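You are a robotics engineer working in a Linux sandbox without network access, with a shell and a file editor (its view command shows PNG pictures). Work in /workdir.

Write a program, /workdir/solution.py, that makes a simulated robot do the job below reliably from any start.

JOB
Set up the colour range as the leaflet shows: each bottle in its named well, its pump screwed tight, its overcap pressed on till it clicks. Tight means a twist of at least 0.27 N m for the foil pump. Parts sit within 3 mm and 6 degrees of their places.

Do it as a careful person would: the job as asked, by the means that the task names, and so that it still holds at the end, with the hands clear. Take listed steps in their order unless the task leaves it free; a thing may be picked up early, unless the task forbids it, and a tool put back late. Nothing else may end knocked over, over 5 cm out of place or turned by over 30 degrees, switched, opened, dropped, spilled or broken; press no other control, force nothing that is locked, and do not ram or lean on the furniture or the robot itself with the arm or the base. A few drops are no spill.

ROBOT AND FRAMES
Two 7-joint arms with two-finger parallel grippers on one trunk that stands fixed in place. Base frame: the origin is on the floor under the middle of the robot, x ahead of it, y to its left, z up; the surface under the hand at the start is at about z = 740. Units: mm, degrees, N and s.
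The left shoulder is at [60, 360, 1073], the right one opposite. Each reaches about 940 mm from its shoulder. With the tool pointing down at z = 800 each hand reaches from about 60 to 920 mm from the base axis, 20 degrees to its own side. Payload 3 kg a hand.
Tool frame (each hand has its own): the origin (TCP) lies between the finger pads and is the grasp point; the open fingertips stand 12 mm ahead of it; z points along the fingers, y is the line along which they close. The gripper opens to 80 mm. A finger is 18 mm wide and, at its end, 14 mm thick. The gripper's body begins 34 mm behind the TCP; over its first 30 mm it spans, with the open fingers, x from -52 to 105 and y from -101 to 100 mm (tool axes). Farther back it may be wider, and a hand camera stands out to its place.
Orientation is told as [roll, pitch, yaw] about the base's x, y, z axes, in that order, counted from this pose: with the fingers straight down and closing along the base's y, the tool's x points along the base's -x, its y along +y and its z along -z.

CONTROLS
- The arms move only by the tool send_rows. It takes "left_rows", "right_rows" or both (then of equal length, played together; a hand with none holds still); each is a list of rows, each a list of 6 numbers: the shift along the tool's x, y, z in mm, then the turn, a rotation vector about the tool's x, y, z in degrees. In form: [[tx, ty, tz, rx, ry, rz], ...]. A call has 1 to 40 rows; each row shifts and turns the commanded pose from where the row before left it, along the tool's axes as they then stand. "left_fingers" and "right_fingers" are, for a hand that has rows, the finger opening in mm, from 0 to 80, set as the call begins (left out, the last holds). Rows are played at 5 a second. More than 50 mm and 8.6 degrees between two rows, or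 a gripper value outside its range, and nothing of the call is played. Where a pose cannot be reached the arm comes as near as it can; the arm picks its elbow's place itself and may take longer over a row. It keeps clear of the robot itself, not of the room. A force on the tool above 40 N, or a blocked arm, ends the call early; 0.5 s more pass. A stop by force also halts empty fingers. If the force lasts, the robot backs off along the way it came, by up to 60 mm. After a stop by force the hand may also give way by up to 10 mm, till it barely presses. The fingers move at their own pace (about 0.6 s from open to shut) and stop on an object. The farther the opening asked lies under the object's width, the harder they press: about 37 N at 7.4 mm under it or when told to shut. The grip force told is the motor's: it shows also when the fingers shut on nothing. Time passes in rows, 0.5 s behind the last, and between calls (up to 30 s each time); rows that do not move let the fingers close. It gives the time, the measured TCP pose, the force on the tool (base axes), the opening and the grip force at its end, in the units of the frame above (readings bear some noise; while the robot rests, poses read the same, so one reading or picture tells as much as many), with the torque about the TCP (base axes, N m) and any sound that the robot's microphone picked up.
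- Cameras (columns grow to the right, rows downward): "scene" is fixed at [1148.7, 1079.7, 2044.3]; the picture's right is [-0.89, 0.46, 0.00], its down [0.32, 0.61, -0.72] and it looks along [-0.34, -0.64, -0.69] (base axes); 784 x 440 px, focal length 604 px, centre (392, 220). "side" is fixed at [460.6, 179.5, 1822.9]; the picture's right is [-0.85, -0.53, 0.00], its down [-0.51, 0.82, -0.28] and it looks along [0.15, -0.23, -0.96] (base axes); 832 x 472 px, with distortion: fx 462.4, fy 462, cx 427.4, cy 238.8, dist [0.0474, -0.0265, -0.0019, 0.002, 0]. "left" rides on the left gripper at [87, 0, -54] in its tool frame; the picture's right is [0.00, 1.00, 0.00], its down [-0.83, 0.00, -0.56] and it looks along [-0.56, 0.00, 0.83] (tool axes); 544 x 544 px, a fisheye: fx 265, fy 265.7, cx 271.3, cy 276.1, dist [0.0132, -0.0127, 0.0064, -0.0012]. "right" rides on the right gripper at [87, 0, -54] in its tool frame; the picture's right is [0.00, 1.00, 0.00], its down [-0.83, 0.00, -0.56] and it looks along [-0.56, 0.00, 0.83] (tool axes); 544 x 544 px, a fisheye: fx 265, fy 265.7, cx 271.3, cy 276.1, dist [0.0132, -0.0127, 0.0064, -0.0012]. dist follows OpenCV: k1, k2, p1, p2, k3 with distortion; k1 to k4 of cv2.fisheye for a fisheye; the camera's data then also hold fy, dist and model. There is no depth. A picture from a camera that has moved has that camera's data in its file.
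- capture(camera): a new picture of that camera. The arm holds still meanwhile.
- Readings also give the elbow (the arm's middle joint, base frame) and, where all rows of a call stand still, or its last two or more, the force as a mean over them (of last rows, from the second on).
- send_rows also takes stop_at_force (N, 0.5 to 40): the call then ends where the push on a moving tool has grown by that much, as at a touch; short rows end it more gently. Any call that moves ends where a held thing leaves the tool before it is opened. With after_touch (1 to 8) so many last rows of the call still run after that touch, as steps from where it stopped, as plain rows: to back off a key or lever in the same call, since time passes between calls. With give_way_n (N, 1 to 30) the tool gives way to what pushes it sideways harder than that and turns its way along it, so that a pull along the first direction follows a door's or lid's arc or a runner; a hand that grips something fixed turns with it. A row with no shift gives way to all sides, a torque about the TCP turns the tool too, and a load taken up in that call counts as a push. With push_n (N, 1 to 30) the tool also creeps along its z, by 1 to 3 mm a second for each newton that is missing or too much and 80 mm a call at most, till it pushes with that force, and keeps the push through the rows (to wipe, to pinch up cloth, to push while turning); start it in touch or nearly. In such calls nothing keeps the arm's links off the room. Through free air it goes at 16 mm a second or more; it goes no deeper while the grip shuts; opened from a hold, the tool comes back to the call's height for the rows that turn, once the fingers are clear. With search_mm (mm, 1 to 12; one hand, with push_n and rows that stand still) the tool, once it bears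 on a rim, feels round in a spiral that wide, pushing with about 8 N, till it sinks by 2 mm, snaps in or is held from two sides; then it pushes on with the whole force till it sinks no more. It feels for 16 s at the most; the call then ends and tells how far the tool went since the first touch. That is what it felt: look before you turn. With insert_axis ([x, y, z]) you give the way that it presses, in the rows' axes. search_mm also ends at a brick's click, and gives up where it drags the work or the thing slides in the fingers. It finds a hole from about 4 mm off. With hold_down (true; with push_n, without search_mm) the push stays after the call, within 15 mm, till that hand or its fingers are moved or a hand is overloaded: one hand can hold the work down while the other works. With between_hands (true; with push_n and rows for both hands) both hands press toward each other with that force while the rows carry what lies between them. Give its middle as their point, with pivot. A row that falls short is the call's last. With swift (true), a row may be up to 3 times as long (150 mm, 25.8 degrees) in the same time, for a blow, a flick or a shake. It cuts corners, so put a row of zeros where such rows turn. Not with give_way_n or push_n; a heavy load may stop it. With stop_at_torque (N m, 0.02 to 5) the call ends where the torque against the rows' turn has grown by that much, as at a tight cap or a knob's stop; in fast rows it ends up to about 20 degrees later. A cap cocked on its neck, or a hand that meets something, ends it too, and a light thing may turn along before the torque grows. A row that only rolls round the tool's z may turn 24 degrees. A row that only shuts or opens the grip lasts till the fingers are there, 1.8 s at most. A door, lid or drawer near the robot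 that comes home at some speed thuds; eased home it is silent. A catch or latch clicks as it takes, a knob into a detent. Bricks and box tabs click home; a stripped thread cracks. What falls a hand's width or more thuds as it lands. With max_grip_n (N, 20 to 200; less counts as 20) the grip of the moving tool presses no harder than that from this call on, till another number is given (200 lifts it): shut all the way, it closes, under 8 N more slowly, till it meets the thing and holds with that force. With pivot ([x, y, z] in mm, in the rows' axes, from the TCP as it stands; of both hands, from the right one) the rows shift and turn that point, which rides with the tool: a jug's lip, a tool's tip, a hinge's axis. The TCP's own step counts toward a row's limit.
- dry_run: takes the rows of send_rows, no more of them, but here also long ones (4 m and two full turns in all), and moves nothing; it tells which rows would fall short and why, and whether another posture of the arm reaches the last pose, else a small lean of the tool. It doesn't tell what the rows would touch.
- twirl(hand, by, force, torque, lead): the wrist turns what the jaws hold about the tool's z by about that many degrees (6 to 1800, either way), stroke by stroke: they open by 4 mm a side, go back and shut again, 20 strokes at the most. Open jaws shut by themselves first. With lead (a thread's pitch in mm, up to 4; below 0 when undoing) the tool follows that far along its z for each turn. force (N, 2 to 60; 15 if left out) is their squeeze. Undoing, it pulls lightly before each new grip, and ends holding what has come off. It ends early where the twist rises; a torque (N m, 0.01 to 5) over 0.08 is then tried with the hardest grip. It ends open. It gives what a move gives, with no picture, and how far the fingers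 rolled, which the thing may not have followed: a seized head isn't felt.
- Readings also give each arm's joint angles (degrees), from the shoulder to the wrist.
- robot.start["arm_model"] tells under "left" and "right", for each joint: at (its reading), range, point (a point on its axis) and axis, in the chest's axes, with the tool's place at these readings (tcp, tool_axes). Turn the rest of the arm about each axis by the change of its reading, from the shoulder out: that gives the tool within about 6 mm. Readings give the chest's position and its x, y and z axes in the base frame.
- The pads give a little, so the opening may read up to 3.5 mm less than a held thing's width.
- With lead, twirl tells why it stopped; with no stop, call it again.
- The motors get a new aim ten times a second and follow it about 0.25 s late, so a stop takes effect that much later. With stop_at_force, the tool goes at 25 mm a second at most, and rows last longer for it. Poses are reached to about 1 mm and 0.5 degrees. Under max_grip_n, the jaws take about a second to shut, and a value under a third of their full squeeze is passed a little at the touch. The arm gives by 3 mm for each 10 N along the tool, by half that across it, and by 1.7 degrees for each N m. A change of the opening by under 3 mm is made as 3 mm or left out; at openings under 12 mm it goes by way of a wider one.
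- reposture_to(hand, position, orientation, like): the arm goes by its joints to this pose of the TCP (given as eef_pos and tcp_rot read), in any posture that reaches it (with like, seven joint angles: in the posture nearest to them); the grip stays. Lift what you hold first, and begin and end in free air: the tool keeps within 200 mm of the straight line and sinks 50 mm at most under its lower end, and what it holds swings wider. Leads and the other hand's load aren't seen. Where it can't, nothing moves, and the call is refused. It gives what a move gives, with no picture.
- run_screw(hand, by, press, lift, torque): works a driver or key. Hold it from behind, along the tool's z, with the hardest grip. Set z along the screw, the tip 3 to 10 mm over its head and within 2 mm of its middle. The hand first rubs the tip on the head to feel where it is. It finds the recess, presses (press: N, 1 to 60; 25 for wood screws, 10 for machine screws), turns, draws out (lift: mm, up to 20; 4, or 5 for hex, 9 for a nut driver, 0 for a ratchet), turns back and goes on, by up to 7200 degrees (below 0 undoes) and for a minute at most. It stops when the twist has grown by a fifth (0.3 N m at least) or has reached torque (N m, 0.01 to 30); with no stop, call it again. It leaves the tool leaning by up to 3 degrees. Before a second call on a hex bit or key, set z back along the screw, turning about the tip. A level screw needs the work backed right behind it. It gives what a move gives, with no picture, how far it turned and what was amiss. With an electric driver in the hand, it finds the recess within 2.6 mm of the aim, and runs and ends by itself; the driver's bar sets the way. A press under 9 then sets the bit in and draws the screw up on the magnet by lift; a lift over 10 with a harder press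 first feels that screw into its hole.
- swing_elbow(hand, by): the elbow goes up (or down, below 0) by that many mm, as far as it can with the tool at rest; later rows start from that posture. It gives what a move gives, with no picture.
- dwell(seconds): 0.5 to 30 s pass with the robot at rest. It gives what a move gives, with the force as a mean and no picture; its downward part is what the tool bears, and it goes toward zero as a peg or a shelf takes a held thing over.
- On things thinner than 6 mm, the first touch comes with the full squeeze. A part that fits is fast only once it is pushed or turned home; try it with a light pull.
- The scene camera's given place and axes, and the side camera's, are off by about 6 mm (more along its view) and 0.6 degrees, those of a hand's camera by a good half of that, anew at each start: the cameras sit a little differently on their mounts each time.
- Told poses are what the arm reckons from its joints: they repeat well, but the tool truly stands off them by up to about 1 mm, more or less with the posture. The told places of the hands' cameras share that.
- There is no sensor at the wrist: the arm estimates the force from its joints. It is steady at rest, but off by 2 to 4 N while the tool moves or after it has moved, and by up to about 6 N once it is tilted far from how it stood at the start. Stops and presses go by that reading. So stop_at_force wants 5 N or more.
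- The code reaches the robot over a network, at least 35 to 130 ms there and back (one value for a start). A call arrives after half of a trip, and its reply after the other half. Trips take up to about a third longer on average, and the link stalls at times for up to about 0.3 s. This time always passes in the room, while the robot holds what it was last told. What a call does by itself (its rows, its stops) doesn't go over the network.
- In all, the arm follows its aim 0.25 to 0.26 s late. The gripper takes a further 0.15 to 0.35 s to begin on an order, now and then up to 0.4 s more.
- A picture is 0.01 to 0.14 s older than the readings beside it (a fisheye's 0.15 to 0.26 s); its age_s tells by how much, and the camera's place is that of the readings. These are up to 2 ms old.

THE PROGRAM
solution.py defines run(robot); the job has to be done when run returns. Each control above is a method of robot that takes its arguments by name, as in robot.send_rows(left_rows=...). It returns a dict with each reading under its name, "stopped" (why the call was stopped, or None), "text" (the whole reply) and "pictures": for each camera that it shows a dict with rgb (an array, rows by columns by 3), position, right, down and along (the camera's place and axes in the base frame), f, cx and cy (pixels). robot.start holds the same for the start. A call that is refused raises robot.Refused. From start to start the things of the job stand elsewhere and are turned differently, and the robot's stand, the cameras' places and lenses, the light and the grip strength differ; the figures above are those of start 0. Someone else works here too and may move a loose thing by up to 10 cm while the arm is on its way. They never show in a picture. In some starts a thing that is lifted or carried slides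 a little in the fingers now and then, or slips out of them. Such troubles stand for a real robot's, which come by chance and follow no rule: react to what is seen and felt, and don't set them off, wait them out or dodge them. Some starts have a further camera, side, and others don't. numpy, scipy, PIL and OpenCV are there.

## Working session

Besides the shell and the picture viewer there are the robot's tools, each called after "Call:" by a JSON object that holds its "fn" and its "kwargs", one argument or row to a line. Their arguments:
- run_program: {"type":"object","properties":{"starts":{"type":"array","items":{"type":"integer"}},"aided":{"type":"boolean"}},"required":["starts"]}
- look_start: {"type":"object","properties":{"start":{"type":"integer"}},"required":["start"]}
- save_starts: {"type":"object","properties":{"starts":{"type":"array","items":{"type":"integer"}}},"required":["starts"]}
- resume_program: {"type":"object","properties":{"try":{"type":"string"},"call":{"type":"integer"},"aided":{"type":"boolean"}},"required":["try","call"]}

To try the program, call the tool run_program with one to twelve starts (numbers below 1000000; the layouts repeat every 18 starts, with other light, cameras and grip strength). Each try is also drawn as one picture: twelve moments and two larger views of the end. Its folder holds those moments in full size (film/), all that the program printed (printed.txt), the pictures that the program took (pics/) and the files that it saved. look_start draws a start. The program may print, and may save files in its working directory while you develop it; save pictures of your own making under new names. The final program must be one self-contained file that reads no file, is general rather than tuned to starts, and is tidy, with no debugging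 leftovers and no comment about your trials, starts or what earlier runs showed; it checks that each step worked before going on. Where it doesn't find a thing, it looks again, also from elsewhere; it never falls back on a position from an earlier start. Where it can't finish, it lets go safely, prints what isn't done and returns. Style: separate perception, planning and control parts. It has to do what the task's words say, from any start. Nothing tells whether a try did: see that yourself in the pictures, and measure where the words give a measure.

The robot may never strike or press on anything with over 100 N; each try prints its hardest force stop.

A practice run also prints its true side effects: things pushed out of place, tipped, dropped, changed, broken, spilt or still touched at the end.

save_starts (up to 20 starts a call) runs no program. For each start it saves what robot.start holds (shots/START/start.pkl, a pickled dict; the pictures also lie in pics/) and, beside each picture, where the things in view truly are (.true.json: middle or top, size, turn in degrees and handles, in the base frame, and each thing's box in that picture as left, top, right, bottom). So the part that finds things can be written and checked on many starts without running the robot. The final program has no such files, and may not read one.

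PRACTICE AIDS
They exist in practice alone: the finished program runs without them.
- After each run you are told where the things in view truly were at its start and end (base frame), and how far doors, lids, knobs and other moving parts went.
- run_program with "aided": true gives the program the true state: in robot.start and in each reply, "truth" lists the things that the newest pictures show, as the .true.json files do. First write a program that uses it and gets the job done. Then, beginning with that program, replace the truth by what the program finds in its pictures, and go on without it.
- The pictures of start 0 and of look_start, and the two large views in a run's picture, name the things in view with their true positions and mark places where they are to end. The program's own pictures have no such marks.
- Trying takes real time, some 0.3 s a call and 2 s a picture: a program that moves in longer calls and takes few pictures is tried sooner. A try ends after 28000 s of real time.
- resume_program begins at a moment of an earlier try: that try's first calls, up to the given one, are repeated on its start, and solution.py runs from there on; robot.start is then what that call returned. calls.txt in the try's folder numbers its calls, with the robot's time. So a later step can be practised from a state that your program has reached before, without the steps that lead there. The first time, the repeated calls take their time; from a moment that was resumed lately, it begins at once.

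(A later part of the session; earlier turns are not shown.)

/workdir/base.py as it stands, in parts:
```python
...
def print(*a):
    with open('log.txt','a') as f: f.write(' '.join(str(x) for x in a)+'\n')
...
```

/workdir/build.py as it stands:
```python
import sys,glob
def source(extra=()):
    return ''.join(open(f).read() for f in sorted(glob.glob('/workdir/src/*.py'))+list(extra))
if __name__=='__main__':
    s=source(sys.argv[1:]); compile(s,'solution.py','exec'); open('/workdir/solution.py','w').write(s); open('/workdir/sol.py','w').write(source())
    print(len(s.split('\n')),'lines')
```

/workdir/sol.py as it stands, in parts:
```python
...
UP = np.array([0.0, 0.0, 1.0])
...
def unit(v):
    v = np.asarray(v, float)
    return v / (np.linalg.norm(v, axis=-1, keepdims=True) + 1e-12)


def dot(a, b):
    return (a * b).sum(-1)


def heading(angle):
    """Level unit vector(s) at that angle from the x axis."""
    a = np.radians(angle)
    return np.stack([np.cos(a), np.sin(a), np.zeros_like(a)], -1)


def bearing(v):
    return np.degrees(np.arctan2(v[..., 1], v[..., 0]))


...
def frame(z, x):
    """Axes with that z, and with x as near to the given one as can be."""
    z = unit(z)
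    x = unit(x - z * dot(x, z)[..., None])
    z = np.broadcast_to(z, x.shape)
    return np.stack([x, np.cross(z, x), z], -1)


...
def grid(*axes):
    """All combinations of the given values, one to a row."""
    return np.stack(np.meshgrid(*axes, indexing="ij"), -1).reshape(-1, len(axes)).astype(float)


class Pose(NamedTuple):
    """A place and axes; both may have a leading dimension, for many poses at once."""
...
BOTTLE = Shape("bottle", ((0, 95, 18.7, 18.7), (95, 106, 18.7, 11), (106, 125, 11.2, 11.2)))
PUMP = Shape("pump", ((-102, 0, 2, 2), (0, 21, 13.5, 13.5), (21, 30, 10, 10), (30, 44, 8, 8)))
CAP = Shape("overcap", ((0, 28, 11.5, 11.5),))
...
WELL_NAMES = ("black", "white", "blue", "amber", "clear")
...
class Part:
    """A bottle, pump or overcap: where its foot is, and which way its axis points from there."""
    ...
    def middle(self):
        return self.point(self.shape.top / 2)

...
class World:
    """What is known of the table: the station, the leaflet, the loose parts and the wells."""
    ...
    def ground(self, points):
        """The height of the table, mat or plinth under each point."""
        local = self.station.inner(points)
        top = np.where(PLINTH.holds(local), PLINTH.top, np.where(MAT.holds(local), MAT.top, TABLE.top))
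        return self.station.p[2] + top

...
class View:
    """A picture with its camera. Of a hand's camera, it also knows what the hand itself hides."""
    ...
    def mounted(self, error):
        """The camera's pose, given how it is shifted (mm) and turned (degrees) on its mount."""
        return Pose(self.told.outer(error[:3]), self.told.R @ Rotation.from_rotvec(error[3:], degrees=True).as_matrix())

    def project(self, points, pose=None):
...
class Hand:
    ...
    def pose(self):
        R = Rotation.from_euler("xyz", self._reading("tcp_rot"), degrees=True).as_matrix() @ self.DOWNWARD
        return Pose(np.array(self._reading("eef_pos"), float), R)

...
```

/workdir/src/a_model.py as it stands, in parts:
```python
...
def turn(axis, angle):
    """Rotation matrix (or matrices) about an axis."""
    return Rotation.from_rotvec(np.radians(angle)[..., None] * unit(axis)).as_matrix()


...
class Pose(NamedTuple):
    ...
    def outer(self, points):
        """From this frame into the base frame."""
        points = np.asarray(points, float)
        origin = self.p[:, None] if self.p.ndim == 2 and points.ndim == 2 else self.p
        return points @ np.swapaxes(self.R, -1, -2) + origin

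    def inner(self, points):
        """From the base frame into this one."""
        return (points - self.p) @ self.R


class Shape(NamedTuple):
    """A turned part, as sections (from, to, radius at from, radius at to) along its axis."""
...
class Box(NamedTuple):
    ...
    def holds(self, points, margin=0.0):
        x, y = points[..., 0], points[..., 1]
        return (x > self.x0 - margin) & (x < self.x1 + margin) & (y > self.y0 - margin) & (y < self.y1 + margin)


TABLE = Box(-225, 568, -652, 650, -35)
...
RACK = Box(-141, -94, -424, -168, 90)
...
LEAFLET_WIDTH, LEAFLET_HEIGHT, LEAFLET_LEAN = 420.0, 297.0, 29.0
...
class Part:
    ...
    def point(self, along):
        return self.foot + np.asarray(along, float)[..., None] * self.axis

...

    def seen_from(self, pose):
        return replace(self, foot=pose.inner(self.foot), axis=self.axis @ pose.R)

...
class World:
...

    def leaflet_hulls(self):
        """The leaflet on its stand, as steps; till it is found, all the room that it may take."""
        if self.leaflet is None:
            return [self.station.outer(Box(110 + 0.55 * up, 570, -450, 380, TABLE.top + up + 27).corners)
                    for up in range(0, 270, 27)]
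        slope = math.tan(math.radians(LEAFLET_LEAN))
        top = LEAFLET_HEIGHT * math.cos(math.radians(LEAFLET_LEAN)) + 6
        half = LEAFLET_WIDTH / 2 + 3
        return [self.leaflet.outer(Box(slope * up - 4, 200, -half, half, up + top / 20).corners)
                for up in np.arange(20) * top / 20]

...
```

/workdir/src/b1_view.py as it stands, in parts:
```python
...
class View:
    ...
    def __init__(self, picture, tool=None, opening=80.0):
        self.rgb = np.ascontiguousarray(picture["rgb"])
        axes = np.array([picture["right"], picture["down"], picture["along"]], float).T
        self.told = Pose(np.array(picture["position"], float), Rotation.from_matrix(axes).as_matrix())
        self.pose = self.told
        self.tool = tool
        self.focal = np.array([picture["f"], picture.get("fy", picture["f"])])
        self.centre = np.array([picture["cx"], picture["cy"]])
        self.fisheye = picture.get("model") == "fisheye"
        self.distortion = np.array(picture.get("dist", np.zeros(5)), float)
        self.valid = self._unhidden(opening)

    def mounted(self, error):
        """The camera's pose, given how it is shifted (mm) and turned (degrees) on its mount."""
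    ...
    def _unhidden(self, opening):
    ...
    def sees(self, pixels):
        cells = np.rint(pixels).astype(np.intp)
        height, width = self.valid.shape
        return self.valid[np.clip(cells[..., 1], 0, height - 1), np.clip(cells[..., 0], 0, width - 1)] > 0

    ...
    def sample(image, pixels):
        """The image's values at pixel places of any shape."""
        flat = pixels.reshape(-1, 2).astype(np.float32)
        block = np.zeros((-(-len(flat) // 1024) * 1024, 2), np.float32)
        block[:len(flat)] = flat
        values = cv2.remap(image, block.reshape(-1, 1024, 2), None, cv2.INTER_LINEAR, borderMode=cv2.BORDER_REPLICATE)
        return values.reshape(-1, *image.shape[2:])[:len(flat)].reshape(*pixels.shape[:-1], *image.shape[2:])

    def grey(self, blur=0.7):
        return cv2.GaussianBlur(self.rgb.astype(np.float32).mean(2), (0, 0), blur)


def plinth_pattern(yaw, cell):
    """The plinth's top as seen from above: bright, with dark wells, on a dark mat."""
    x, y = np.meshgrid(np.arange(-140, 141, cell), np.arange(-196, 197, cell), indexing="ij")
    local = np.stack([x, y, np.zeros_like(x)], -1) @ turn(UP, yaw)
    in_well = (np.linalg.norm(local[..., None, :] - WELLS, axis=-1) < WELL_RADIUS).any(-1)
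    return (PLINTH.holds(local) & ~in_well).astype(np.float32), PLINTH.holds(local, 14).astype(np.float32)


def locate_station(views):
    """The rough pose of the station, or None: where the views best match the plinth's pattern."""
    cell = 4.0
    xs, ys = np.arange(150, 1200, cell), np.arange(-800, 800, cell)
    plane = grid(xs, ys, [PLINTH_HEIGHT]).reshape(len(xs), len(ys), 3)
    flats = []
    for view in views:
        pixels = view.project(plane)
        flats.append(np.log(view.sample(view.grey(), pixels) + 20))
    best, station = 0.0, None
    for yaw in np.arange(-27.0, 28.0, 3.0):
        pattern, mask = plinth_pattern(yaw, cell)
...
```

```bash
cd /workdir && for s in 18 19 20 21 22 23 24 25 26; do grep -h "^station\|Traceback" runs/019_start$s/log.txt | cut -c1-260; done
cat > data.py <<'E'
from sol import *
import pickle,glob,time
from PIL import Image
np.set_printoptions(precision=1,suppress=True,linewidth=200)
SH={'display bottle':BOTTLE,'foil pump':PUMP,'pump overcap':CAP}
def truth_parts(T):
    out=[];nb=0
    for t in T:
        shape=SH.get(t['name'])
        if shape is None: continue
        c=np.array(t['centre'],float)+[0,0,.5]; axis=UP.copy() if t['tilt']<45 else -heading(t['yaw'])
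        out.append(Part(shape,c-axis*(-36 if shape is PUMP else shape.top/2),axis))
        if shape is BOTTLE: out[-1].colour=WELL_NAMES[nb%5]; nb+=1
    return out
def loadview(f,mounts=None):
    r=pickle.load(open(f,'rb')); r['rgb']=np.array(Image.open(f[:-4]+'.png')); v=View(r,Pose(*r['tool']),r['width'])
    v.pose=v.mounted((mounts or r['mounts'])[r['side']]); v.rec=r; v.tag=r['tag']; v.side=r['side']; return v
def load(d):
    cal=pickle.load(open(d+'/cal.pkl','rb')); V=[loadview(f,cal['mounts']) for f in sorted(glob.glob(d+'/v*.pkl'))]
    return World(Pose(*cal['station'])),V,truth_parts(cal['truth'])
def crop(v,P,half=26,n=130,up=None):
    """virtual pinhole view looking at P; half-width in mm at P"""
    z=unit(P-v.pose.p); R=frame(z,np.cross(z,UP if up is None else up)); g=np.linspace(-half,half,n)
    X,Y=np.meshgrid(g,g); pts=P+X[...,None]*R[:,0]+Y[...,None]*R[:,1]
    uv=v.project(pts).astype(np.float32); return cv2.remap(v.rgb,uv,None,cv2.INTER_CUBIC)
def sheet(ims,cols,f='v/a.png'):
    ims=list(ims)+[ims[0]*0]*(-len(ims)%cols)
    Image.fromarray(np.vstack([np.hstack(ims[i:i+cols]) for i in range(0,len(ims),cols)]).astype(np.uint8)).save(f)
RUNS=sorted(glob.glob('runs/019_start*'))
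E
cat > t2.py <<'E'
from data import *
ims=[]
for d in RUNS:
    W,V,T=load(d)
    for v in V:
        if v.tag[0]=='cap':
            c=T[v.tag[1]]; im=crop(v,c.middle,24,150).astype(float); im=np.clip((im-np.median(im))*2+100,0,255).astype(np.uint8)
            ims.append(im)
sheet(ims,10)
E
python t2.py
```

```text
station [755.3 -29.6 775.8] 0.031788998383138506 {'right': [-1.35, 1.7, -3.3, 0.01, -0.08, -0.03], 'left': [-0.11, 1.01, 0.76, 0.17, 0.05, 0.28]} [0.12, 0.2, 0.14, 0.2, 0.22, 0.15, 0.29, 0.19, 0.19, 0.26]
station [ 755.  -130.   775.1] -0.010267355879888914 {'right': [1.53, 4.26, -2.64, 0.02, 0.17, 0.47], 'left': [-0.72, 0.38, 1.12, -0.35, -0.21, -0.0]} [0.21, 0.17, 0.17, 0.16, 0.22, 0.12, 0.24, 0.16, 0.18, 0.23]
station [754.4 -29.4 774.2] 0.0787236634416575 {'right': [-3.88, -2.95, -2.21, -0.1, 0.38, -0.22], 'left': [2.74, -2.26, 2.45, -0.49, -0.18, -0.08]} [0.16, 0.27, 0.21, 0.29, 0.22, 0.18, 0.42, 0.19, 0.26, 0.21]
station [ 604.6 -129.5  775.7] 0.06633009109396677 {'right': [4.14, 3.61, -2.31, 0.11, 0.1, -0.33], 'left': [-0.04, 4.18, 1.86, -0.04, 0.3, 0.2]} [0.19, 0.18, 0.23, 0.22, 0.17, 0.13, 0.15, 0.17, 0.16, 0.15]
station [655.  -29.9 774.8] 0.00736937660763499 {'right': [-1.17, 3.39, -2.9, -0.23, -0.09, -0.27], 'left': [3.24, 2.13, -0.12, -0.24, 0.06, -0.26]} [0.16, 0.21, 0.15, 0.15, 0.28, 0.14, 0.27, 0.14, 0.18, 0.26]
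station [705.  -30.3 776. ] 0.014412048660088167 {'right': [-0.56, 5.05, -6.09, -0.36, -0.03, -0.02], 'left': [1.89, -2.89, -5.27, -0.01, 0.07, -0.13]} [0.13, 0.23, 0.13, 0.16, 0.22, 0.24, 0.19, 0.19, 0.17, 0.2]
station [705.4 -79.7 774.4] 0.009110388397643977 {'right': [0.94, 0.41, -3.12, 0.05, 0.23, -0.11], 'left': [-1.44, 3.54, 3.57, -0.23, 0.32, 0.08]} [0.2, 0.33, 0.29, 0.19, 0.18, 0.18, 0.39, 0.26, 0.14, 0.18]
station [604.8 -29.9 777.1] -0.01511171446107393 {'right': [-1.85, 1.89, -4.6, -0.11, -0.46, 0.05], 'left': [2.49, 3.58, -3.21, -0.09, 0.29, -0.04]} [0.16, 0.16, 0.14, 0.2, 0.11, 0.23, 0.22, 0.28, 0.3, 0.19]
station [605.   19.9 776.1] 0.1047069891912671 {'right': [1.78, 1.98, 5.14, -0.13, -0.05, 0.02], 'left': [-2.95, 2.59, -1.56, -0.14, -0.12, -0.27]} [0.18, 0.19, 0.12, 0.15, 0.26, 0.15, 0.26, 0.16, 0.15, 0.19]
```

View /workdir/v/a.png

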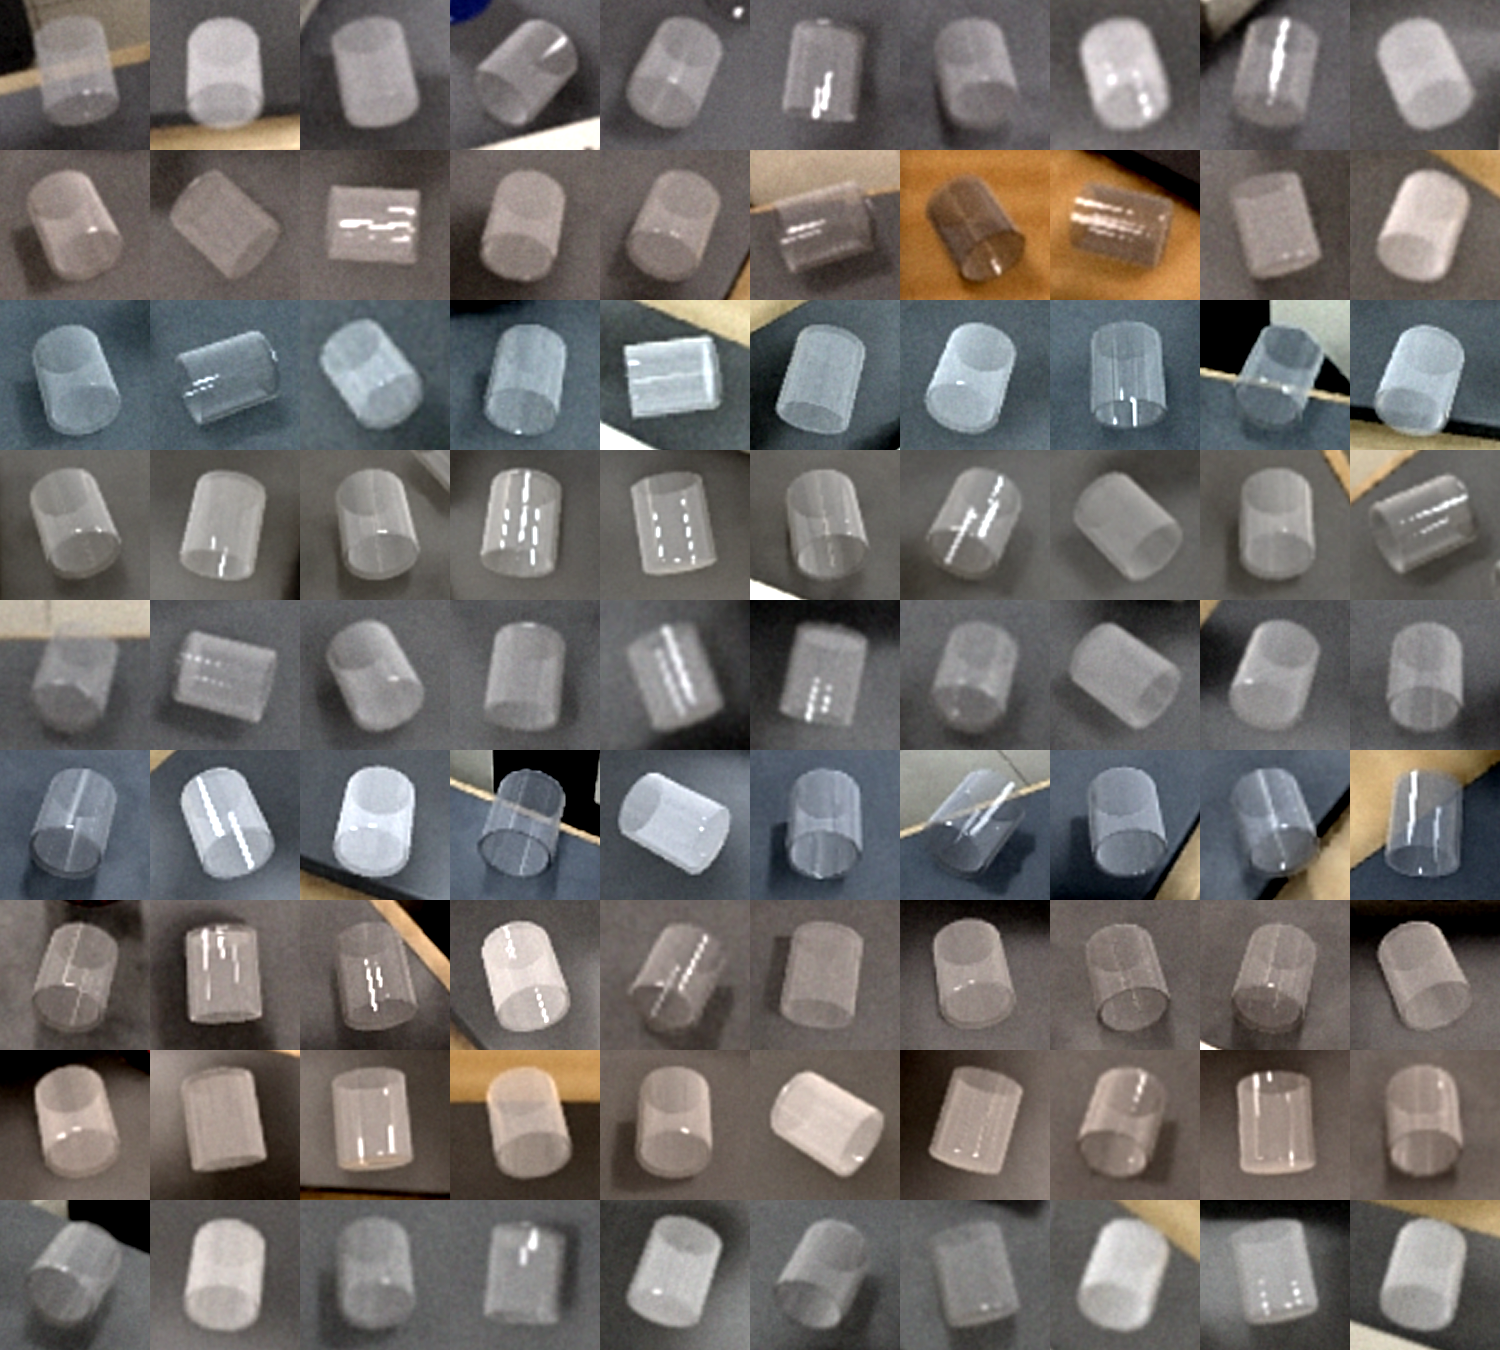

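```bash
cd /workdir && python - <<'E'
s=open('src/b1_view.py').read()
s=s.replace('''        self.valid = self._unhidden(opening)
''','''        self.valid = self._unhidden(opening)
        self._edges = {}
''')
s=s.replace('''    def grey(self, blur=0.7):
        return cv2.GaussianBlur(self.rgb.astype(np.float32).mean(2), (0, 0), blur)
''','''    def grey(self, blur=0.7):
        return cv2.GaussianBlur(self.rgb.astype(np.float32).mean(2), (0, 0), blur)

    def edges(self, blur):
        """Each pixel's edge as a vector at twice its normal's angle; its length is up to 1, faint or strong."""
        if blur not in self._edges:
            smooth = cv2.GaussianBlur(np.sqrt(self.rgb.astype(np.float32) + 12), (0, 0), blur)
            dx, dy = cv2.Scharr(smooth, -1, 1, 0), cv2.Scharr(smooth, -1, 0, 1)
            doubled = np.stack([(dx * dx - dy * dy).sum(2), (2 * dx * dy).sum(2)], -1)
            strength = np.sqrt(np.linalg.norm(doubled, axis=-1)) + 1e-6
            grain = np.quantile(strength[self.valid > 0], 0.3)
            nearby = cv2.GaussianBlur(cv2.dilate(strength, np.ones((5, 5), np.uint8)), (0, 0), 1.0)
            self._edges[blur] = doubled / (strength * (np.maximum(nearby, strength) + 4 * grain))[..., None]
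        return self._edges[blur]

    def support(self, points, tangents, blur):
        """How well the picture shows an edge along each tangent (-1 to 1), and which points it can see."""
        pixels = self.project(points)
        along = self.project(points + tangents) - pixels
        edge = self.sample(self.edges(blur), pixels)
        x, y = along[..., 0], along[..., 1]
        return (edge[..., 0] * (y * y - x * x) - edge[..., 1] * 2 * x * y) / (x * x + y * y + 1e-9), self.sees(pixels)
''')
open('src/b1_view.py','w').write(s)
E
cat > src/b2_parts.py <<'E'


# Circles on each shape that show as edges: place along the axis, radius, and the way its face looks (0: any).
RIMS = {"bottle": ((0.5, 18.2, -1), (125, 10.8, 0)),
        "pump": ((0, 13.5, -1), (21, 13.2, 1), (44, 7.8, 1)),
        "overcap": ((0, 11.4, 0), (28, 11.2, 0))}
SHARP, SOFT = 0.8, 1.7


def outline(shape, feet, axes, eye, spacing):
    """The edges that the shape shows to the eye at each of many poses: points, tangents and weights."""
    feet, axes = feet[:, None], np.broadcast_to(axes, feet.shape)[:, None]
    depth = dot(feet - eye, axes)
    offset = feet - eye - depth[..., None] * axes
    away, distance = unit(offset), np.linalg.norm(offset, axis=-1) + 1e-6
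    sideways = np.cross(axes, away)
    pieces = []
    for a, b, ra, rb in shape.sections:
        count = max(1, round((b - a) / spacing * (0.3 if ra < 3 else 1)))
        share = (np.arange(count) + 0.5) / count
        along, radius, slope = a + share * (b - a), ra + share * (rb - ra), (rb - ra) / (b - a)
        cosine = (slope * (depth + along) - radius) / distance
        sine = np.sqrt(np.clip(1 - cosine ** 2, 0, 1))
        for sign in (1, -1):
            out = np.clip(cosine, -1, 1)[..., None] * away + sign * sine[..., None] * sideways
            pieces.append((feet + along[:, None] * axes + radius[:, None] * out, axes + slope * out,
                           np.clip(3 * sine, 0, 1) * np.minimum(1, 1.5 * distance / np.hypot(distance, depth + along))))
    for along, radius, facing in RIMS[shape.name]:
        count = max(6, round(math.tau * radius / spacing))
        angle = (np.arange(count) + 0.5) * math.tau / count
        out = np.cos(angle)[:, None] * away + np.sin(angle)[:, None] * sideways
        wall_shows, face_shows = distance * np.cos(angle) + radius < 0, facing * (depth + along) < 0
        weight = np.where(wall_shows != face_shows, 1.0, 0.4 * face_shows)
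        if facing == 0:
            weight = np.where(wall_shows != ((along - shape.top / 2) * (depth + along) < 0), 1.0, 0.5)
        pieces.append((feet + along * axes + radius * out, np.cross(axes, out), weight))
    return [np.concatenate(piece, 1) for piece in zip(*pieces)]


def evidence(shape, feet, axes, views, spacing=5.0, blur=SHARP, doubt=0.3):
    """How well the views bear out the shape at each pose, from about 0 to 1. Near views count most."""
    total, weight = np.zeros(len(feet)), np.full(len(feet), doubt)
    axes = np.broadcast_to(axes, feet.shape)
    middles = feet + axes * shape.top / 2
    for view in views:
        distance = np.linalg.norm(middles - view.pose.p, axis=1)
        near = np.flatnonzero((distance < 560) & view.sees(view.project(middles)))
        if len(near):
            points, tangents, weights = outline(shape, feet[near], axes[near], view.pose.p, spacing)
            support, seen = view.support(points, tangents, blur)
            weights = weights * seen * (np.minimum(300 / distance[near], 3) ** 2 / weights.sum(1))[:, None]
            total[near] += (weights * np.maximum(support, -0.15)).sum(1)
            weight[near] += weights.sum(1)
    return total / weight


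def climb(score, start, spans, rounds=4, count=5):
    """The best point of ever finer grids round the start, and its score."""
    best, spans = np.array(start, float), np.array(spans, float)
    for _ in range(rounds):
        points = best + grid(*(np.linspace(-span, span, count) for span in spans))
        scores = score(points)
        best, spans = points[scores.argmax()], spans * 2 / (count - 1)
    return best, scores.max()


def resting(world, shape, stance, places):
    """Feet and axes of parts at rest; each row of places is the middle's x and y, and the axis's bearing."""
    middles = np.c_[places[:, :2], np.zeros(len(places))]
    if stance == "upright":
        return middles + world.ground(middles)[:, None] * UP, np.tile(UP, (len(places), 1))
    axes = heading(places[:, 2])
    centre = middles - axes * (15 if shape is BOTTLE else 0)
    return middles + (world.ground(centre) + shape.radius)[:, None] * UP - axes * shape.top / 2, axes
E
python build.py && cat > t3.py <<'E'
from data import *
t0=time.time()
for d in RUNS:
    W,V,T=load(d); S=[v for v in V if v.tag=='survey']
    out=[]
    for i,p in enumerate(T):
        if p.shape is PUMP: continue
        st='lying' if p.lying else 'upright'
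        for VV in (S,[v for v in V if v.tag!='survey' and v.tag[1]==i]):
            if not VV: continue
            x,sc=climb(lambda P:evidence(p.shape,*resting(W,p.shape,st,P),VV),[*p.middle[:2],bearing(p.axis)],[4,4,10] if p.lying else [4,4,0],5)
            e=x-[*p.middle[:2],bearing(p.axis)]
            out.append(f"{(p.colour or 'cap')[:3]}{'L' if p.lying and p.colour else ''}{'*' if VV is not S else ''} {e[0]:.1f},{e[1]:.1f}"+(f",{e[2]:.0f}" if p.lying else '')+f" s{sc:.2f}")
    print(d[-2:],' | '.join(out))
print(time.time()-t0)
E
python t3.py
```

```text
960 lines
18 bla 0.1,0.4 s0.38 | whi 0.5,0.2 s0.41 | blu 0.5,0.5 s0.38 | amb 0.5,0.6 s0.43 | cle 0.1,0.5 s0.30 | cle* 0.9,-0.6 s0.31 | cap -0.2,0.4,-3 s0.34 | cap* -0.2,0.4,-3 s0.48 | cap 0.4,0.2,1 s0.52 | cap* -0.2,-0.1,0 s0.49 | cap -0.1,0.1,0 s0.47 | cap* -0.2,0.0,0 s0.47 | cap 0.1,0.4,-0 s0.49 | cap* -0.4,0.2,2 s0.50 | cap 0.0,0.4,0 s0.48 | cap* -0.4,0.0,0 s0.50
19 bla 0.2,0.0 s0.42 | whi 0.8,0.1 s0.36 | blu 0.9,0.4 s0.41 | amb 1.8,-0.6 s0.44 | cleL 5.9,0.9,-7 s-0.01 | cleL* -1.5,-1.5,-0 s0.01 | cap -0.1,0.0,-1 s0.41 | cap* 0.2,0.0,0 s0.47 | cap -0.1,0.4,0 s0.48 | cap* 0.0,0.2,-0 s0.56 | cap -0.6,-0.2,-1 s0.38 | cap* 0.0,-0.2,-2 s0.40 | cap 4.2,4.6,-3 s0.15 | cap* -0.6,0.8,-9 s0.12 | cap 0.0,0.2,1 s0.50 | cap* -0.1,0.2,0 s0.56
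20 bla -0.4,1.2 s0.55 | whi -1.0,0.5 s0.41 | blu -0.8,0.5 s0.38 | amb -0.9,0.9 s0.49 | cle -1.4,0.2 s0.40 | cle* -0.6,0.5 s0.29 | cap -0.9,0.5,-0 s0.42 | cap* 0.0,1.1,1 s0.46 | cap -1.4,0.8,0 s0.46 | cap* -0.9,1.0,1 s0.55 | cap -1.0,0.9,-1 s0.47 | cap* -0.5,1.4,-1 s0.60 | cap -0.9,0.2,-0 s0.41 | cap* -0.5,0.9,-0 s0.53 | cap -1.9,0.6,-3 s0.30 | cap* -1.5,0.9,-3 s0.48
21 bla 0.6,0.0 s0.40 | whi 0.0,-0.1 s0.42 | blu -0.8,1.2 s0.40 | amb -0.5,0.2 s0.45 | cle -0.4,0.6 s0.33 | cle* 0.6,-0.1 s0.36 | cap -0.8,0.5,0 s0.49 | cap* -0.6,0.0,1 s0.57 | cap -0.5,0.5,-1 s0.50 | cap* -0.5,0.6,0 s0.54 | cap -0.2,0.5,-1 s0.55 | cap* -0.4,0.4,1 s0.54 | cap -0.5,0.8,0 s0.46 | cap* -0.9,0.6,-1 s0.51 | cap -0.5,0.2,-0 s0.48 | cap* -0.6,0.1,0 s0.51
22 bla 0.4,-0.5 s0.43 | whiL -6.5,-5.1,-4 s-0.03 | whiL* 0.2,-0.4,-10 s-0.02 | blu 0.1,0.0 s0.38 | amb 0.5,0.2 s0.43 | cle 0.2,0.4 s0.32 | cle* 0.1,0.4 s0.26 | cap -0.4,0.6,-0 s0.40 | cap* -0.1,0.4,-0 s0.41 | cap 0.0,0.1,0 s0.52 | cap* 0.2,-0.5,1 s0.55 | cap -0.1,0.1,-0 s0.43 | cap* 0.0,0.0,-1 s0.47 | cap -0.1,0.1,0 s0.43 | cap* 0.1,-0.1,-0 s0.51 | cap 0.2,0.6,-1 s0.47 | cap* 0.5,0.2,-0 s0.53
23 bla 0.2,0.4 s0.39 | whi 0.6,0.2 s0.54 | blu 0.2,-0.1 s0.40 | ambL 0.9,4.9,-4 s0.03 | ambL* -2.0,2.8,13 s0.04 | cle 0.6,0.2 s0.32 | cle* 0.9,-0.9 s0.34 | cap -0.1,-0.2,0 s0.42 | cap* 0.2,-0.1,-1 s0.56 | cap -0.1,0.4,0 s0.36 | cap* 0.5,-0.1,0 s0.52 | cap -0.2,0.2,-0 s0.48 | cap* 0.0,0.1,0 s0.58 | cap -0.2,-0.1,-0 s0.35 | cap* 0.0,-0.8,1 s0.39 | cap 0.0,-0.1,5 s0.42 | cap* 0.1,0.0,5 s0.40
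24 bla 0.5,0.5 s0.56 | whi 0.2,0.8 s0.36 | blu 0.2,0.6 s0.42 | amb 0.1,0.6 s0.48 | cle 1.0,0.6 s0.30 | cle* 0.9,0.9 s0.32 | cap -0.1,0.5,-0 s0.48 | cap* 0.2,0.5,-1 s0.51 | cap 0.1,0.4,-0 s0.37 | cap* 0.0,0.2,-2 s0.50 | cap 0.0,0.5,0 s0.48 | cap* 0.5,0.6,-0 s0.46 | cap 0.5,0.5,0 s0.42 | cap* 1.0,0.8,1 s0.47 | cap 0.2,0.1,0 s0.50 | cap* 0.8,0.5,-0 s0.49
25 bla 0.2,0.0 s0.44 | whi 0.9,0.1 s0.41 | blu 0.2,0.0 s0.43 | amb -0.1,0.4 s0.42 | cle 0.5,0.1 s0.29 | cle* 1.9,-0.6 s0.36 | cap -0.1,0.2,-1 s0.39 | cap* -0.6,-0.6,0 s0.53 | cap -0.4,0.2,1 s0.44 | cap* -0.8,-0.9,0 s0.60 | cap 0.0,0.0,0 s0.55 | cap* 0.1,-0.5,0 s0.57 | cap -0.4,-0.1,-1 s0.41 | cap* 0.0,-0.6,0 s0.53 | cap -0.1,0.1,0 s0.53 | cap* -0.2,-0.2,0 s0.53
26 bla 0.2,-0.1 s0.45 | whi 0.1,0.2 s0.39 | blu 0.8,0.6 s0.42 | amb 0.0,0.2 s0.34 | cle 0.6,0.5 s0.31 | cle* 1.5,0.4 s0.33 | cap -0.4,0.1,-2 s0.36 | cap* -0.2,-0.5,-2 s0.48 | cap -0.4,-0.1,0 s0.50 | cap* -0.4,-0.4,1 s0.48 | cap 0.0,-0.6,0 s0.43 | cap* 0.0,-0.5,-1 s0.51 | cap -0.5,-0.1,0 s0.47 | cap* -0.2,0.1,0 s0.52 | cap -0.5,-0.2,1 s0.49 | cap* -0.6,-0.1,1 s0.56
22.588826894760132
```

```bash
cd /workdir && cat >> data.py <<'E'
def overlay(v,part,half=80,n=400,spacing=3,gain=1.5,centre=None,up=None):
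    P=part.middle if centre is None else centre
    z=unit(P-v.pose.p); R=frame(z,np.cross(z,UP if up is None else up)); im=crop(v,P,half,n,up).astype(float); im=np.clip((im-np.median(im))*gain+110,0,255).astype(np.uint8)
    pts,_,w=outline(part.shape,part.foot[None],part.axis[None],v.pose.p,spacing); q=(pts[0]-v.pose.p)@R; q=q[:,:2]/q[:,2:]*np.linalg.norm(P-v.pose.p)
    for (x,y),k in zip((q+half)/(2*half)*(n-1),w[0]):
        if k>0.05: cv2.circle(im,(int(round(x)),int(round(y))),1,(255,0,0) if k>0.7 else (0,255,0),-1)
    return im
E
sed -i "s/axis=UP.copy() if t\['tilt'\]<45 else -heading(t\['yaw'\])/axis=UP.copy() if t['tilt']<45 else -heading(t['yaw']) if shape is CAP else heading(90.*round(t['yaw']\/90)%180*-1+90+(t['yaw']+45)%90-45)/" data.py && cat > t4.py <<'E'
from data import *
ims=[]
for d,i in (('runs/019_start19',4),('runs/019_start22',1),('runs/019_start23',3),('runs/019_start25',4),('runs/019_start19',12)):
    W,V,T=load(d); p=T[i]; VV=[v for v in V if v.tag!='survey' and v.tag[1]==i]; st='lying' if p.lying else 'upright'
    x,sc=climb(lambda P:evidence(p.shape,*resting(W,p.shape,st,P),VV),[*p.middle[:2],bearing(p.axis)],[4,4,10] if p.lying else [4,4,0],5)
    print(x-[*p.middle[:2],bearing(p.axis)],sc); f,a=resting(W,p.shape,st,x[None]); q=Part(p.shape,f[0],a[0])
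    ims+=[overlay(v,q,70 if p.shape is BOTTLE else 35) for v in VV]
W,V,T=load('runs/019_start25'); ims+=[overlay(V[5],T[k],40) for k in (7,9)]
sheet(ims,4)
E
python t4.py
```

```text
[-0.6  0.9  0.3] 0.3296711345672315
[-0.1  0.5  0.3] 0.4955777611188828
[ 0.6 -1.6  1.2] 0.38059011960806116
[ 1.9 -0.6  0. ] 0.36236492863876646
[-0.6  0.8 -8.8] 0.12306684206862771
```

View /workdir/v/a.png

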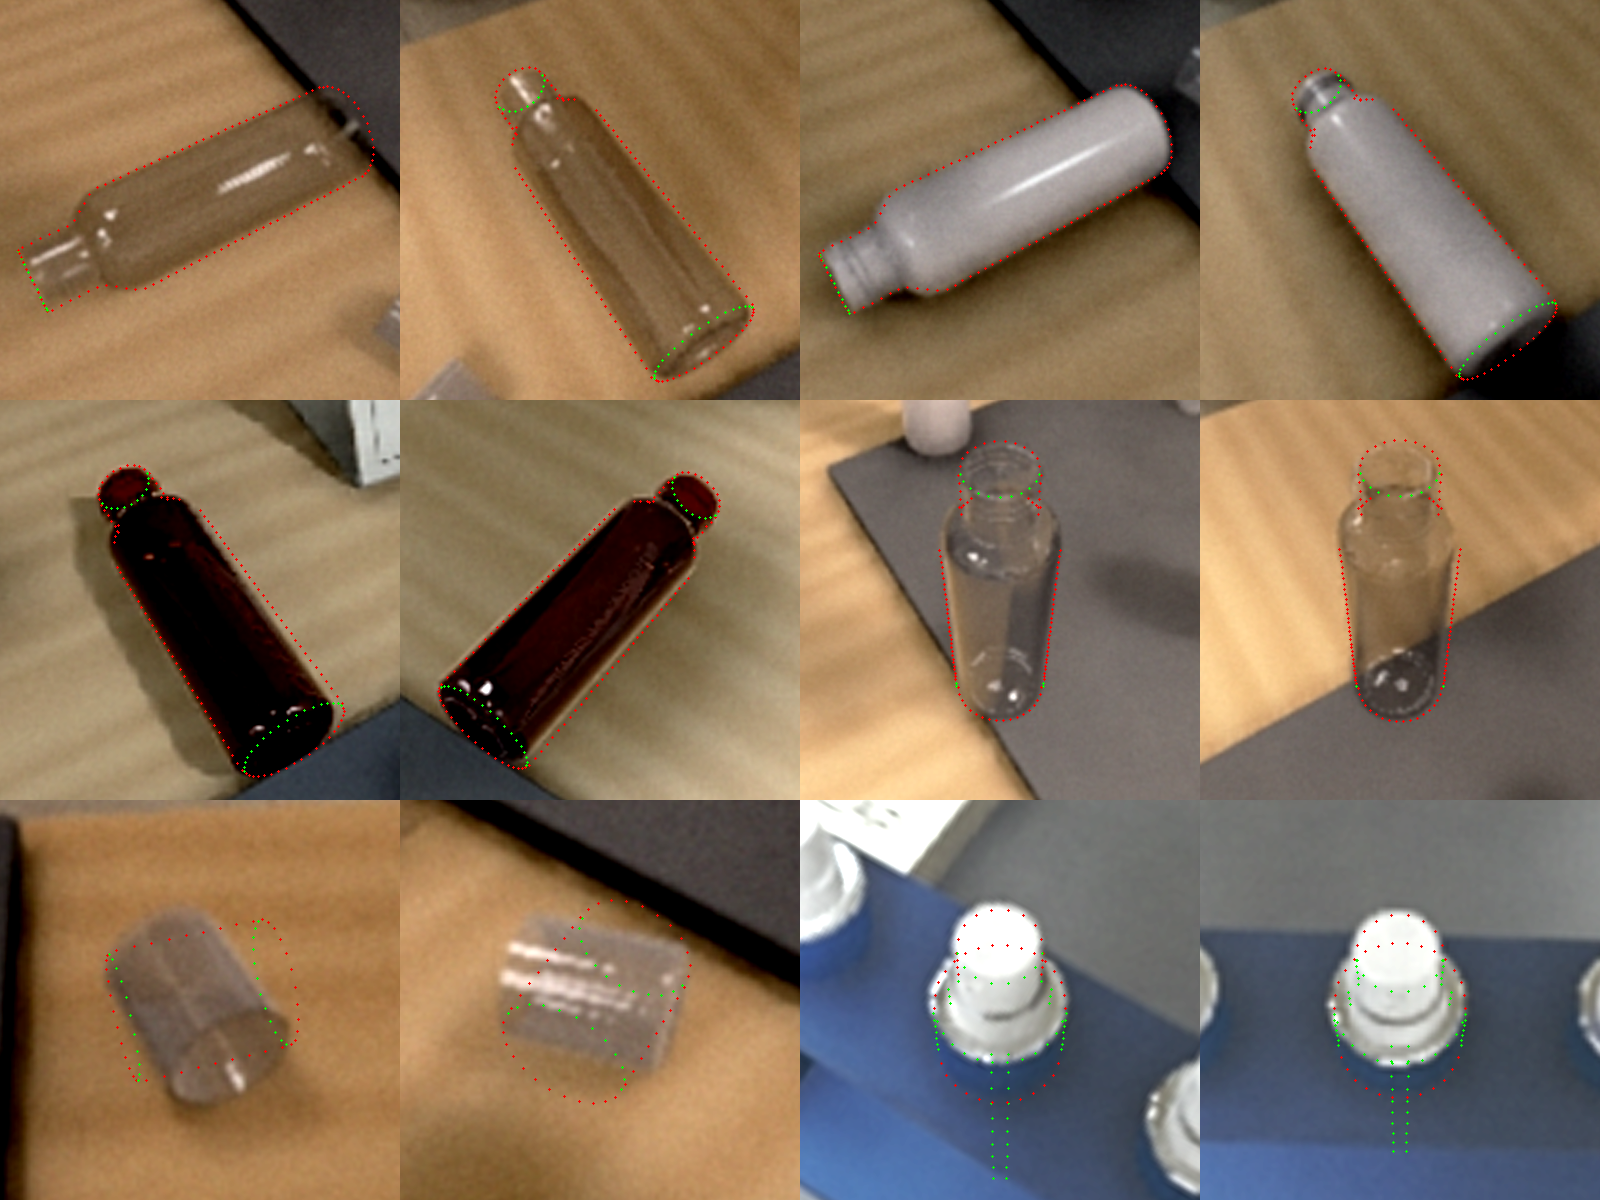

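```bash
cd /workdir && python - <<'E'
s=open('src/b2_parts.py').read()
a=s.index('def outline(')
s=s[:a]+'''def outline(shape, feet, axes, eye, spacing, slim=0.0):
    """The edges that the shape shows to the eye at each of many poses: points, tangents and weights."""
    feet, axes = feet[:, None], axes[:, None]
    depth = dot(feet - eye, axes)
    offset = feet - eye - depth[..., None] * axes
    away, distance = unit(offset), np.linalg.norm(offset, axis=-1) + 1e-6
    sideways = np.cross(axes, away)
    slim = np.reshape(slim, (-1, 1))
    pieces = []
    for a, b, ra, rb in shape.sections:
        count = max(1, round((b - a) / spacing * (0.4 if ra < 3 else 1)))
        share = (np.arange(count) + 0.5) / count
        along, radius, slope = a + share * (b - a), ra + share * (rb - ra) - slim * (ra > 3), (rb - ra) / (b - a)
        cosine = (slope * (depth + along) - radius) / distance
        sine = np.sqrt(np.clip(1 - cosine ** 2, 0, 1))
        weight = np.minimum(1, 3 * sine) * np.minimum(1, 1.5 * distance / np.hypot(distance, depth + along))
        for sign in (1, -1):
            out = np.clip(cosine, -1, 1)[..., None] * away + sign * sine[..., None] * sideways
            pieces.append((feet + along[:, None] * axes + radius[..., None] * out, axes + slope * out, weight))
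    for along, radius, facing in RIMS.get(shape.name, ()):
        count = max(6, round(math.tau * radius / spacing))
        angle = (np.arange(count) + 0.5) * math.tau / count
        out = np.cos(angle)[:, None] * away + np.sin(angle)[:, None] * sideways
        wall_shows = distance * np.cos(angle) + radius < 0
        face_shows = (facing or along - shape.top / 2) * (depth + along) < 0
        weight = np.where(wall_shows != face_shows, 1.0, 0.4 * (face_shows | (facing == 0)))
        pieces.append((feet + along * axes + (radius - slim / 2)[..., None] * out, np.cross(axes, out), weight))
    return [np.concatenate(piece, 1) for piece in zip(*pieces)]


def evidence(shape, feet, axes, views, spacing=5.0, blur=SHARP, slim=0.0):
    """How well the views bear out the shape at each pose, from about 0 to 1. Near views count most."""
    total, weight = np.zeros(len(feet)), np.full(len(feet), 0.5)
    axes, slim = np.broadcast_to(axes, feet.shape), np.broadcast_to(slim, len(feet))
    middles = feet + axes * shape.top / 2
    for view in views:
        distance = np.linalg.norm(middles - view.pose.p, axis=1)
        near = np.flatnonzero(distance < 470)
        near = near[view.sees(view.project(middles[near]))]
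        if len(near):
            points, tangents, weights = outline(shape, feet[near], axes[near], view.pose.p, spacing, slim[near])
            support, seen = view.support(points, tangents, blur)
            weights = weights * seen * (np.minimum(300 / distance[near], 3) ** 2 / (weights.sum(1) + 1e-6))[:, None]
            total[near] += (weights * np.maximum(support, -0.15)).sum(1)
            weight[near] += weights.sum(1)
    return total / weight


def climb(score, start, spans, rounds=4, count=5):
    """The best point of ever finer grids round the start, and its score."""
    best, spans = np.array(start, float), np.array(spans, float)
    for _ in range(rounds):
        points = best + grid(*(np.linspace(-span, span, count if span else 1) for span in spans))
        scores = score(points)
        best, spans = points[scores.argmax()], spans * 0.55
    return best, scores.max()


def resting(world, shape, lying, places):
    """Feet and axes of parts at rest; each row of places is the middle's x and y, and the axis's bearing."""
    middles = np.c_[places[:, :2], np.zeros(len(places))]
    if not lying:
        return middles + world.ground(middles)[:, None] * UP, np.tile(UP, (len(places), 1))
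    axes = heading(places[:, 2])
    return middles + (world.ground(middles) + shape.radius)[:, None] * UP - axes * shape.top / 2, axes


def peaks(scores, size, count):
    """Indices of the highest local maxima."""
    tops = np.argwhere(scores == ndimage.maximum_filter(scores, size))
    return tops[np.argsort(-scores[tuple(tops.T)])[:count]]


def candidates(world, shape, lying, views, area):
    """Rough places (x, y, bearing) within an area of the station where the views suggest such a part."""
    cell = 3.5
    xs, ys = np.arange(area.x0, area.x1, cell), np.arange(area.y0, area.y1, cell)
    local = grid(xs, ys, [0])
    spots = world.station.outer(local)
    free = TABLE.holds(local) & ~RACK.holds(local) & ~world.under_leaflet(spots)
    for part in world.parts:
        free &= part.distance(spots) > part.shape.radius
    scores = np.zeros(len(spots))
    if not lying:
        scores[free] = evidence(shape, *resting(world, shape, False, spots[free]), views, shape.top / 5, SOFT)
        return spots.reshape(len(xs), len(ys), 3)[tuple(peaks(scores.reshape(len(xs), -1), 9, 14).T)]
    # A lying part shows as two parallel edges: score thin slices of its longest section, then add them up along it.
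    a, b, radius, _ = max(shape.sections, key=lambda section: section[1] - section[0])
    piece = Shape("slice", ((-1, 1, radius, radius),))
    middles = spots[free] * [1, 1, 0] + (world.ground(spots[free]) + shape.radius)[:, None] * UP
    bearings = np.arange(0, 180, 7.5 if b - a > 50 else 15)
    maps = []
    for angle in bearings:
        scores[free] = evidence(piece, middles, heading(angle) @ world.station.R.T, views, blur=SOFT)
        steps = np.linspace(-0.45, 0.45, 9)[:, None] * (b - a) / cell * heading(angle)[:2]
        maps.append(np.mean([ndimage.shift(scores.reshape(len(xs), -1), step, order=1) for step in steps], 0))
    places = []
    for k, i, j in peaks(np.array(maps), (5, 7, 7), 40 if shape is CAP else 16):
        for flip in (0, 180)[:1 if shape is CAP else 2]:
            angle = bearings[k] + flip + bearing(world.station.R[:, 0])
            middle = spots[i * len(ys) + j] + heading(angle) * (shape.top - a - b) / 2
            places.append([*middle[:2], angle])
    return np.array(places)


def settle(world, shape, lying, place, views, reach=5.0):
    """The part at rest that best fits the views near that place, and its evidence."""
    def score(x, **how):
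        return evidence(shape, *resting(world, shape, lying, x), views, **how)

    swing = (25 if shape is CAP else 7) * lying
    if lying and shape is not CAP:
        slides = np.array(place) + np.arange(-24, 25, 3)[:, None] * heading(place[2])
        place = slides[score(slides, spacing=9, blur=SOFT).argmax()]
    place, _ = climb(lambda x: score(x, spacing=9, blur=SOFT), place, [reach, reach, swing], 2)
    place, quality = climb(score, place, [1.6, 1.6, swing / 4], 2)
    feet, axes = resting(world, shape, lying, place[None])
    return Part(shape, feet[0], axes[0]), quality


def find_parts(world, shape, lying, views, area, most):
    """So many parts at the most, not yet known, that lie or stand in the area; the surest first."""
    fits = [settle(world, shape, lying, place, views) for place in candidates(world, shape, lying, views, area)]
    found = []
    for part, quality in sorted(fits, key=lambda fit: -fit[1]):
        if not any(part.overlaps(other) for other in world.parts + [f[0] for f in found]):
            found.append((part, quality))
    return found[:most]
'''
open('src/b2_parts.py','w').write(s)
s=open('src/a_model.py').read()
s=s.replace('''    def seen_from(self, pose):''','''    def distance(self, points):
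        """How far the points are from the part's axis, as seen from above."""
        start, span = self.point(self.shape.bottom)[:2], (self.shape.top - self.shape.bottom) * self.axis[:2]
        share = np.clip((points[..., :2] - start) @ span / (span @ span + 1e-9), 0, 1)
        return np.linalg.norm(points[..., :2] - start - share[..., None] * span, axis=-1)

    def overlaps(self, other):
        core = self.point(np.linspace(5, self.shape.top - 5, 6))
        return other.distance(core).min() < 0.7 * (self.shape.radius + other.shape.radius)

    def seen_from(self, pose):''')
s=s.replace('''    def leaflet_hulls(self):''','''    def under_leaflet(self, points):
        stand = Box(0, 200, -LEAFLET_WIDTH / 2, LEAFLET_WIDTH / 2, 0)
        return np.zeros(len(points), bool) if self.leaflet is None else stand.holds(self.leaflet.inner(points))

    def leaflet_hulls(self):''')
open('src/a_model.py','w').write(s)
E
cat > src/b3_leaflet.py <<'E'


def locate_leaflet(station, views):
    """The pose of the middle of the leaflet's lower edge (x points away behind it), or None."""
    rise = np.array([math.sin(math.radians(LEAFLET_LEAN)), 0, math.cos(math.radians(LEAFLET_LEAN))])
    sideways = np.array([0.0, 1.0, 0.0])
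    width, height = np.linspace(-0.46, 0.46, 9) * LEAFLET_WIDTH, np.linspace(0.05, 0.95, 8) * LEAFLET_HEIGHT
    points = np.vstack([np.outer(width, sideways) + up * rise for up in (0, LEAFLET_HEIGHT)] +
                       [np.outer(height, rise) + side * LEAFLET_WIDTH / 2 * sideways for side in (1, -1)])
    tangents = np.vstack([np.tile(sideways, (2 * len(width), 1)), np.tile(rise, (2 * len(height), 1))])

    def poses(x):
        return Pose(station.outer(np.c_[x[:, :2], np.full(len(x), TABLE.top)]), station.R @ turn(UP, x[:, 2]))

    def score(x):
        at = poses(x)
        edge, along = at.outer(points), tangents @ np.swapaxes(at.R, 1, 2)
        supports = [view.support(edge, along, SOFT) for view in views]
        return sum((s.clip(0) * seen).sum(1) for s, seen in supports) / (sum(seen.sum(1) for _, seen in supports) + 40)

    coarse = grid(np.arange(100, 300, 5), np.arange(-200, 200, 6), np.arange(-24, 25, 2))
    scores = np.concatenate([score(block) for block in np.array_split(coarse, 12)])
    best, quality = max((climb(score, x, [5, 5, 2], 3) for x in coarse[np.argsort(-scores)[:12]]), key=lambda fit: fit[1])
    return poses(best[None]).at(0), quality
E
python build.py && cat > t5.py <<'E'
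from data import *
ims=[]
for d in RUNS:
    W,V,T=load(d); S=[v for v in V if v.tag=='survey']; t0=time.time()
    L,q=locate_leaflet(W.station,[S[i] for i in (0,2,7,9,12,18)]); print(d[-2:],W.station.inner(L.p),round(bearing(L.R[:,0]),1),round(q,2),round(time.time()-t0,1))
    v=S[12]; im=v.rgb.copy(); W.leaflet=L
    rise=np.array([math.sin(math.radians(LEAFLET_LEAN)),0,math.cos(math.radians(LEAFLET_LEAN))])
    for y in np.linspace(-210,210,30):
        for h in np.linspace(0,297,20):
            if abs(y)>209 or h in(0,297): cv2.circle(im,tuple(v.project(L.outer(rise*h+[0,y,0])).round().astype(int)),1,(255,0,0),-1)
    ims.append(im[100:460,40:500]); pickle.dump(tuple(L),open(d+'/leaf.pkl','wb'))
sheet(ims,3)
E
python t5.py
```

```text
1061 lines
18 [154.3  46.7 -35. ] -0.3 0.45 1.6
19 [157.7  17.  -35. ] -5.0 0.43 1.7
20 [165.    8.3 -35. ] -4.2 0.48 1.6
21 [175.    0.5 -35. ] -11.2 0.51 1.6
22 [155.8  89.7 -35. ] 6.5 0.44 1.6
23 [175.   23.1 -35. ] -6.7 0.46 1.6
24 [156.4 -26.4 -35. ] -5.5 0.47 1.6
25 [ 155.  -103.6  -35. ] 1.2 0.51 1.7
26 [152.8 -94.1 -35. ] 2.4 0.49 1.9
```

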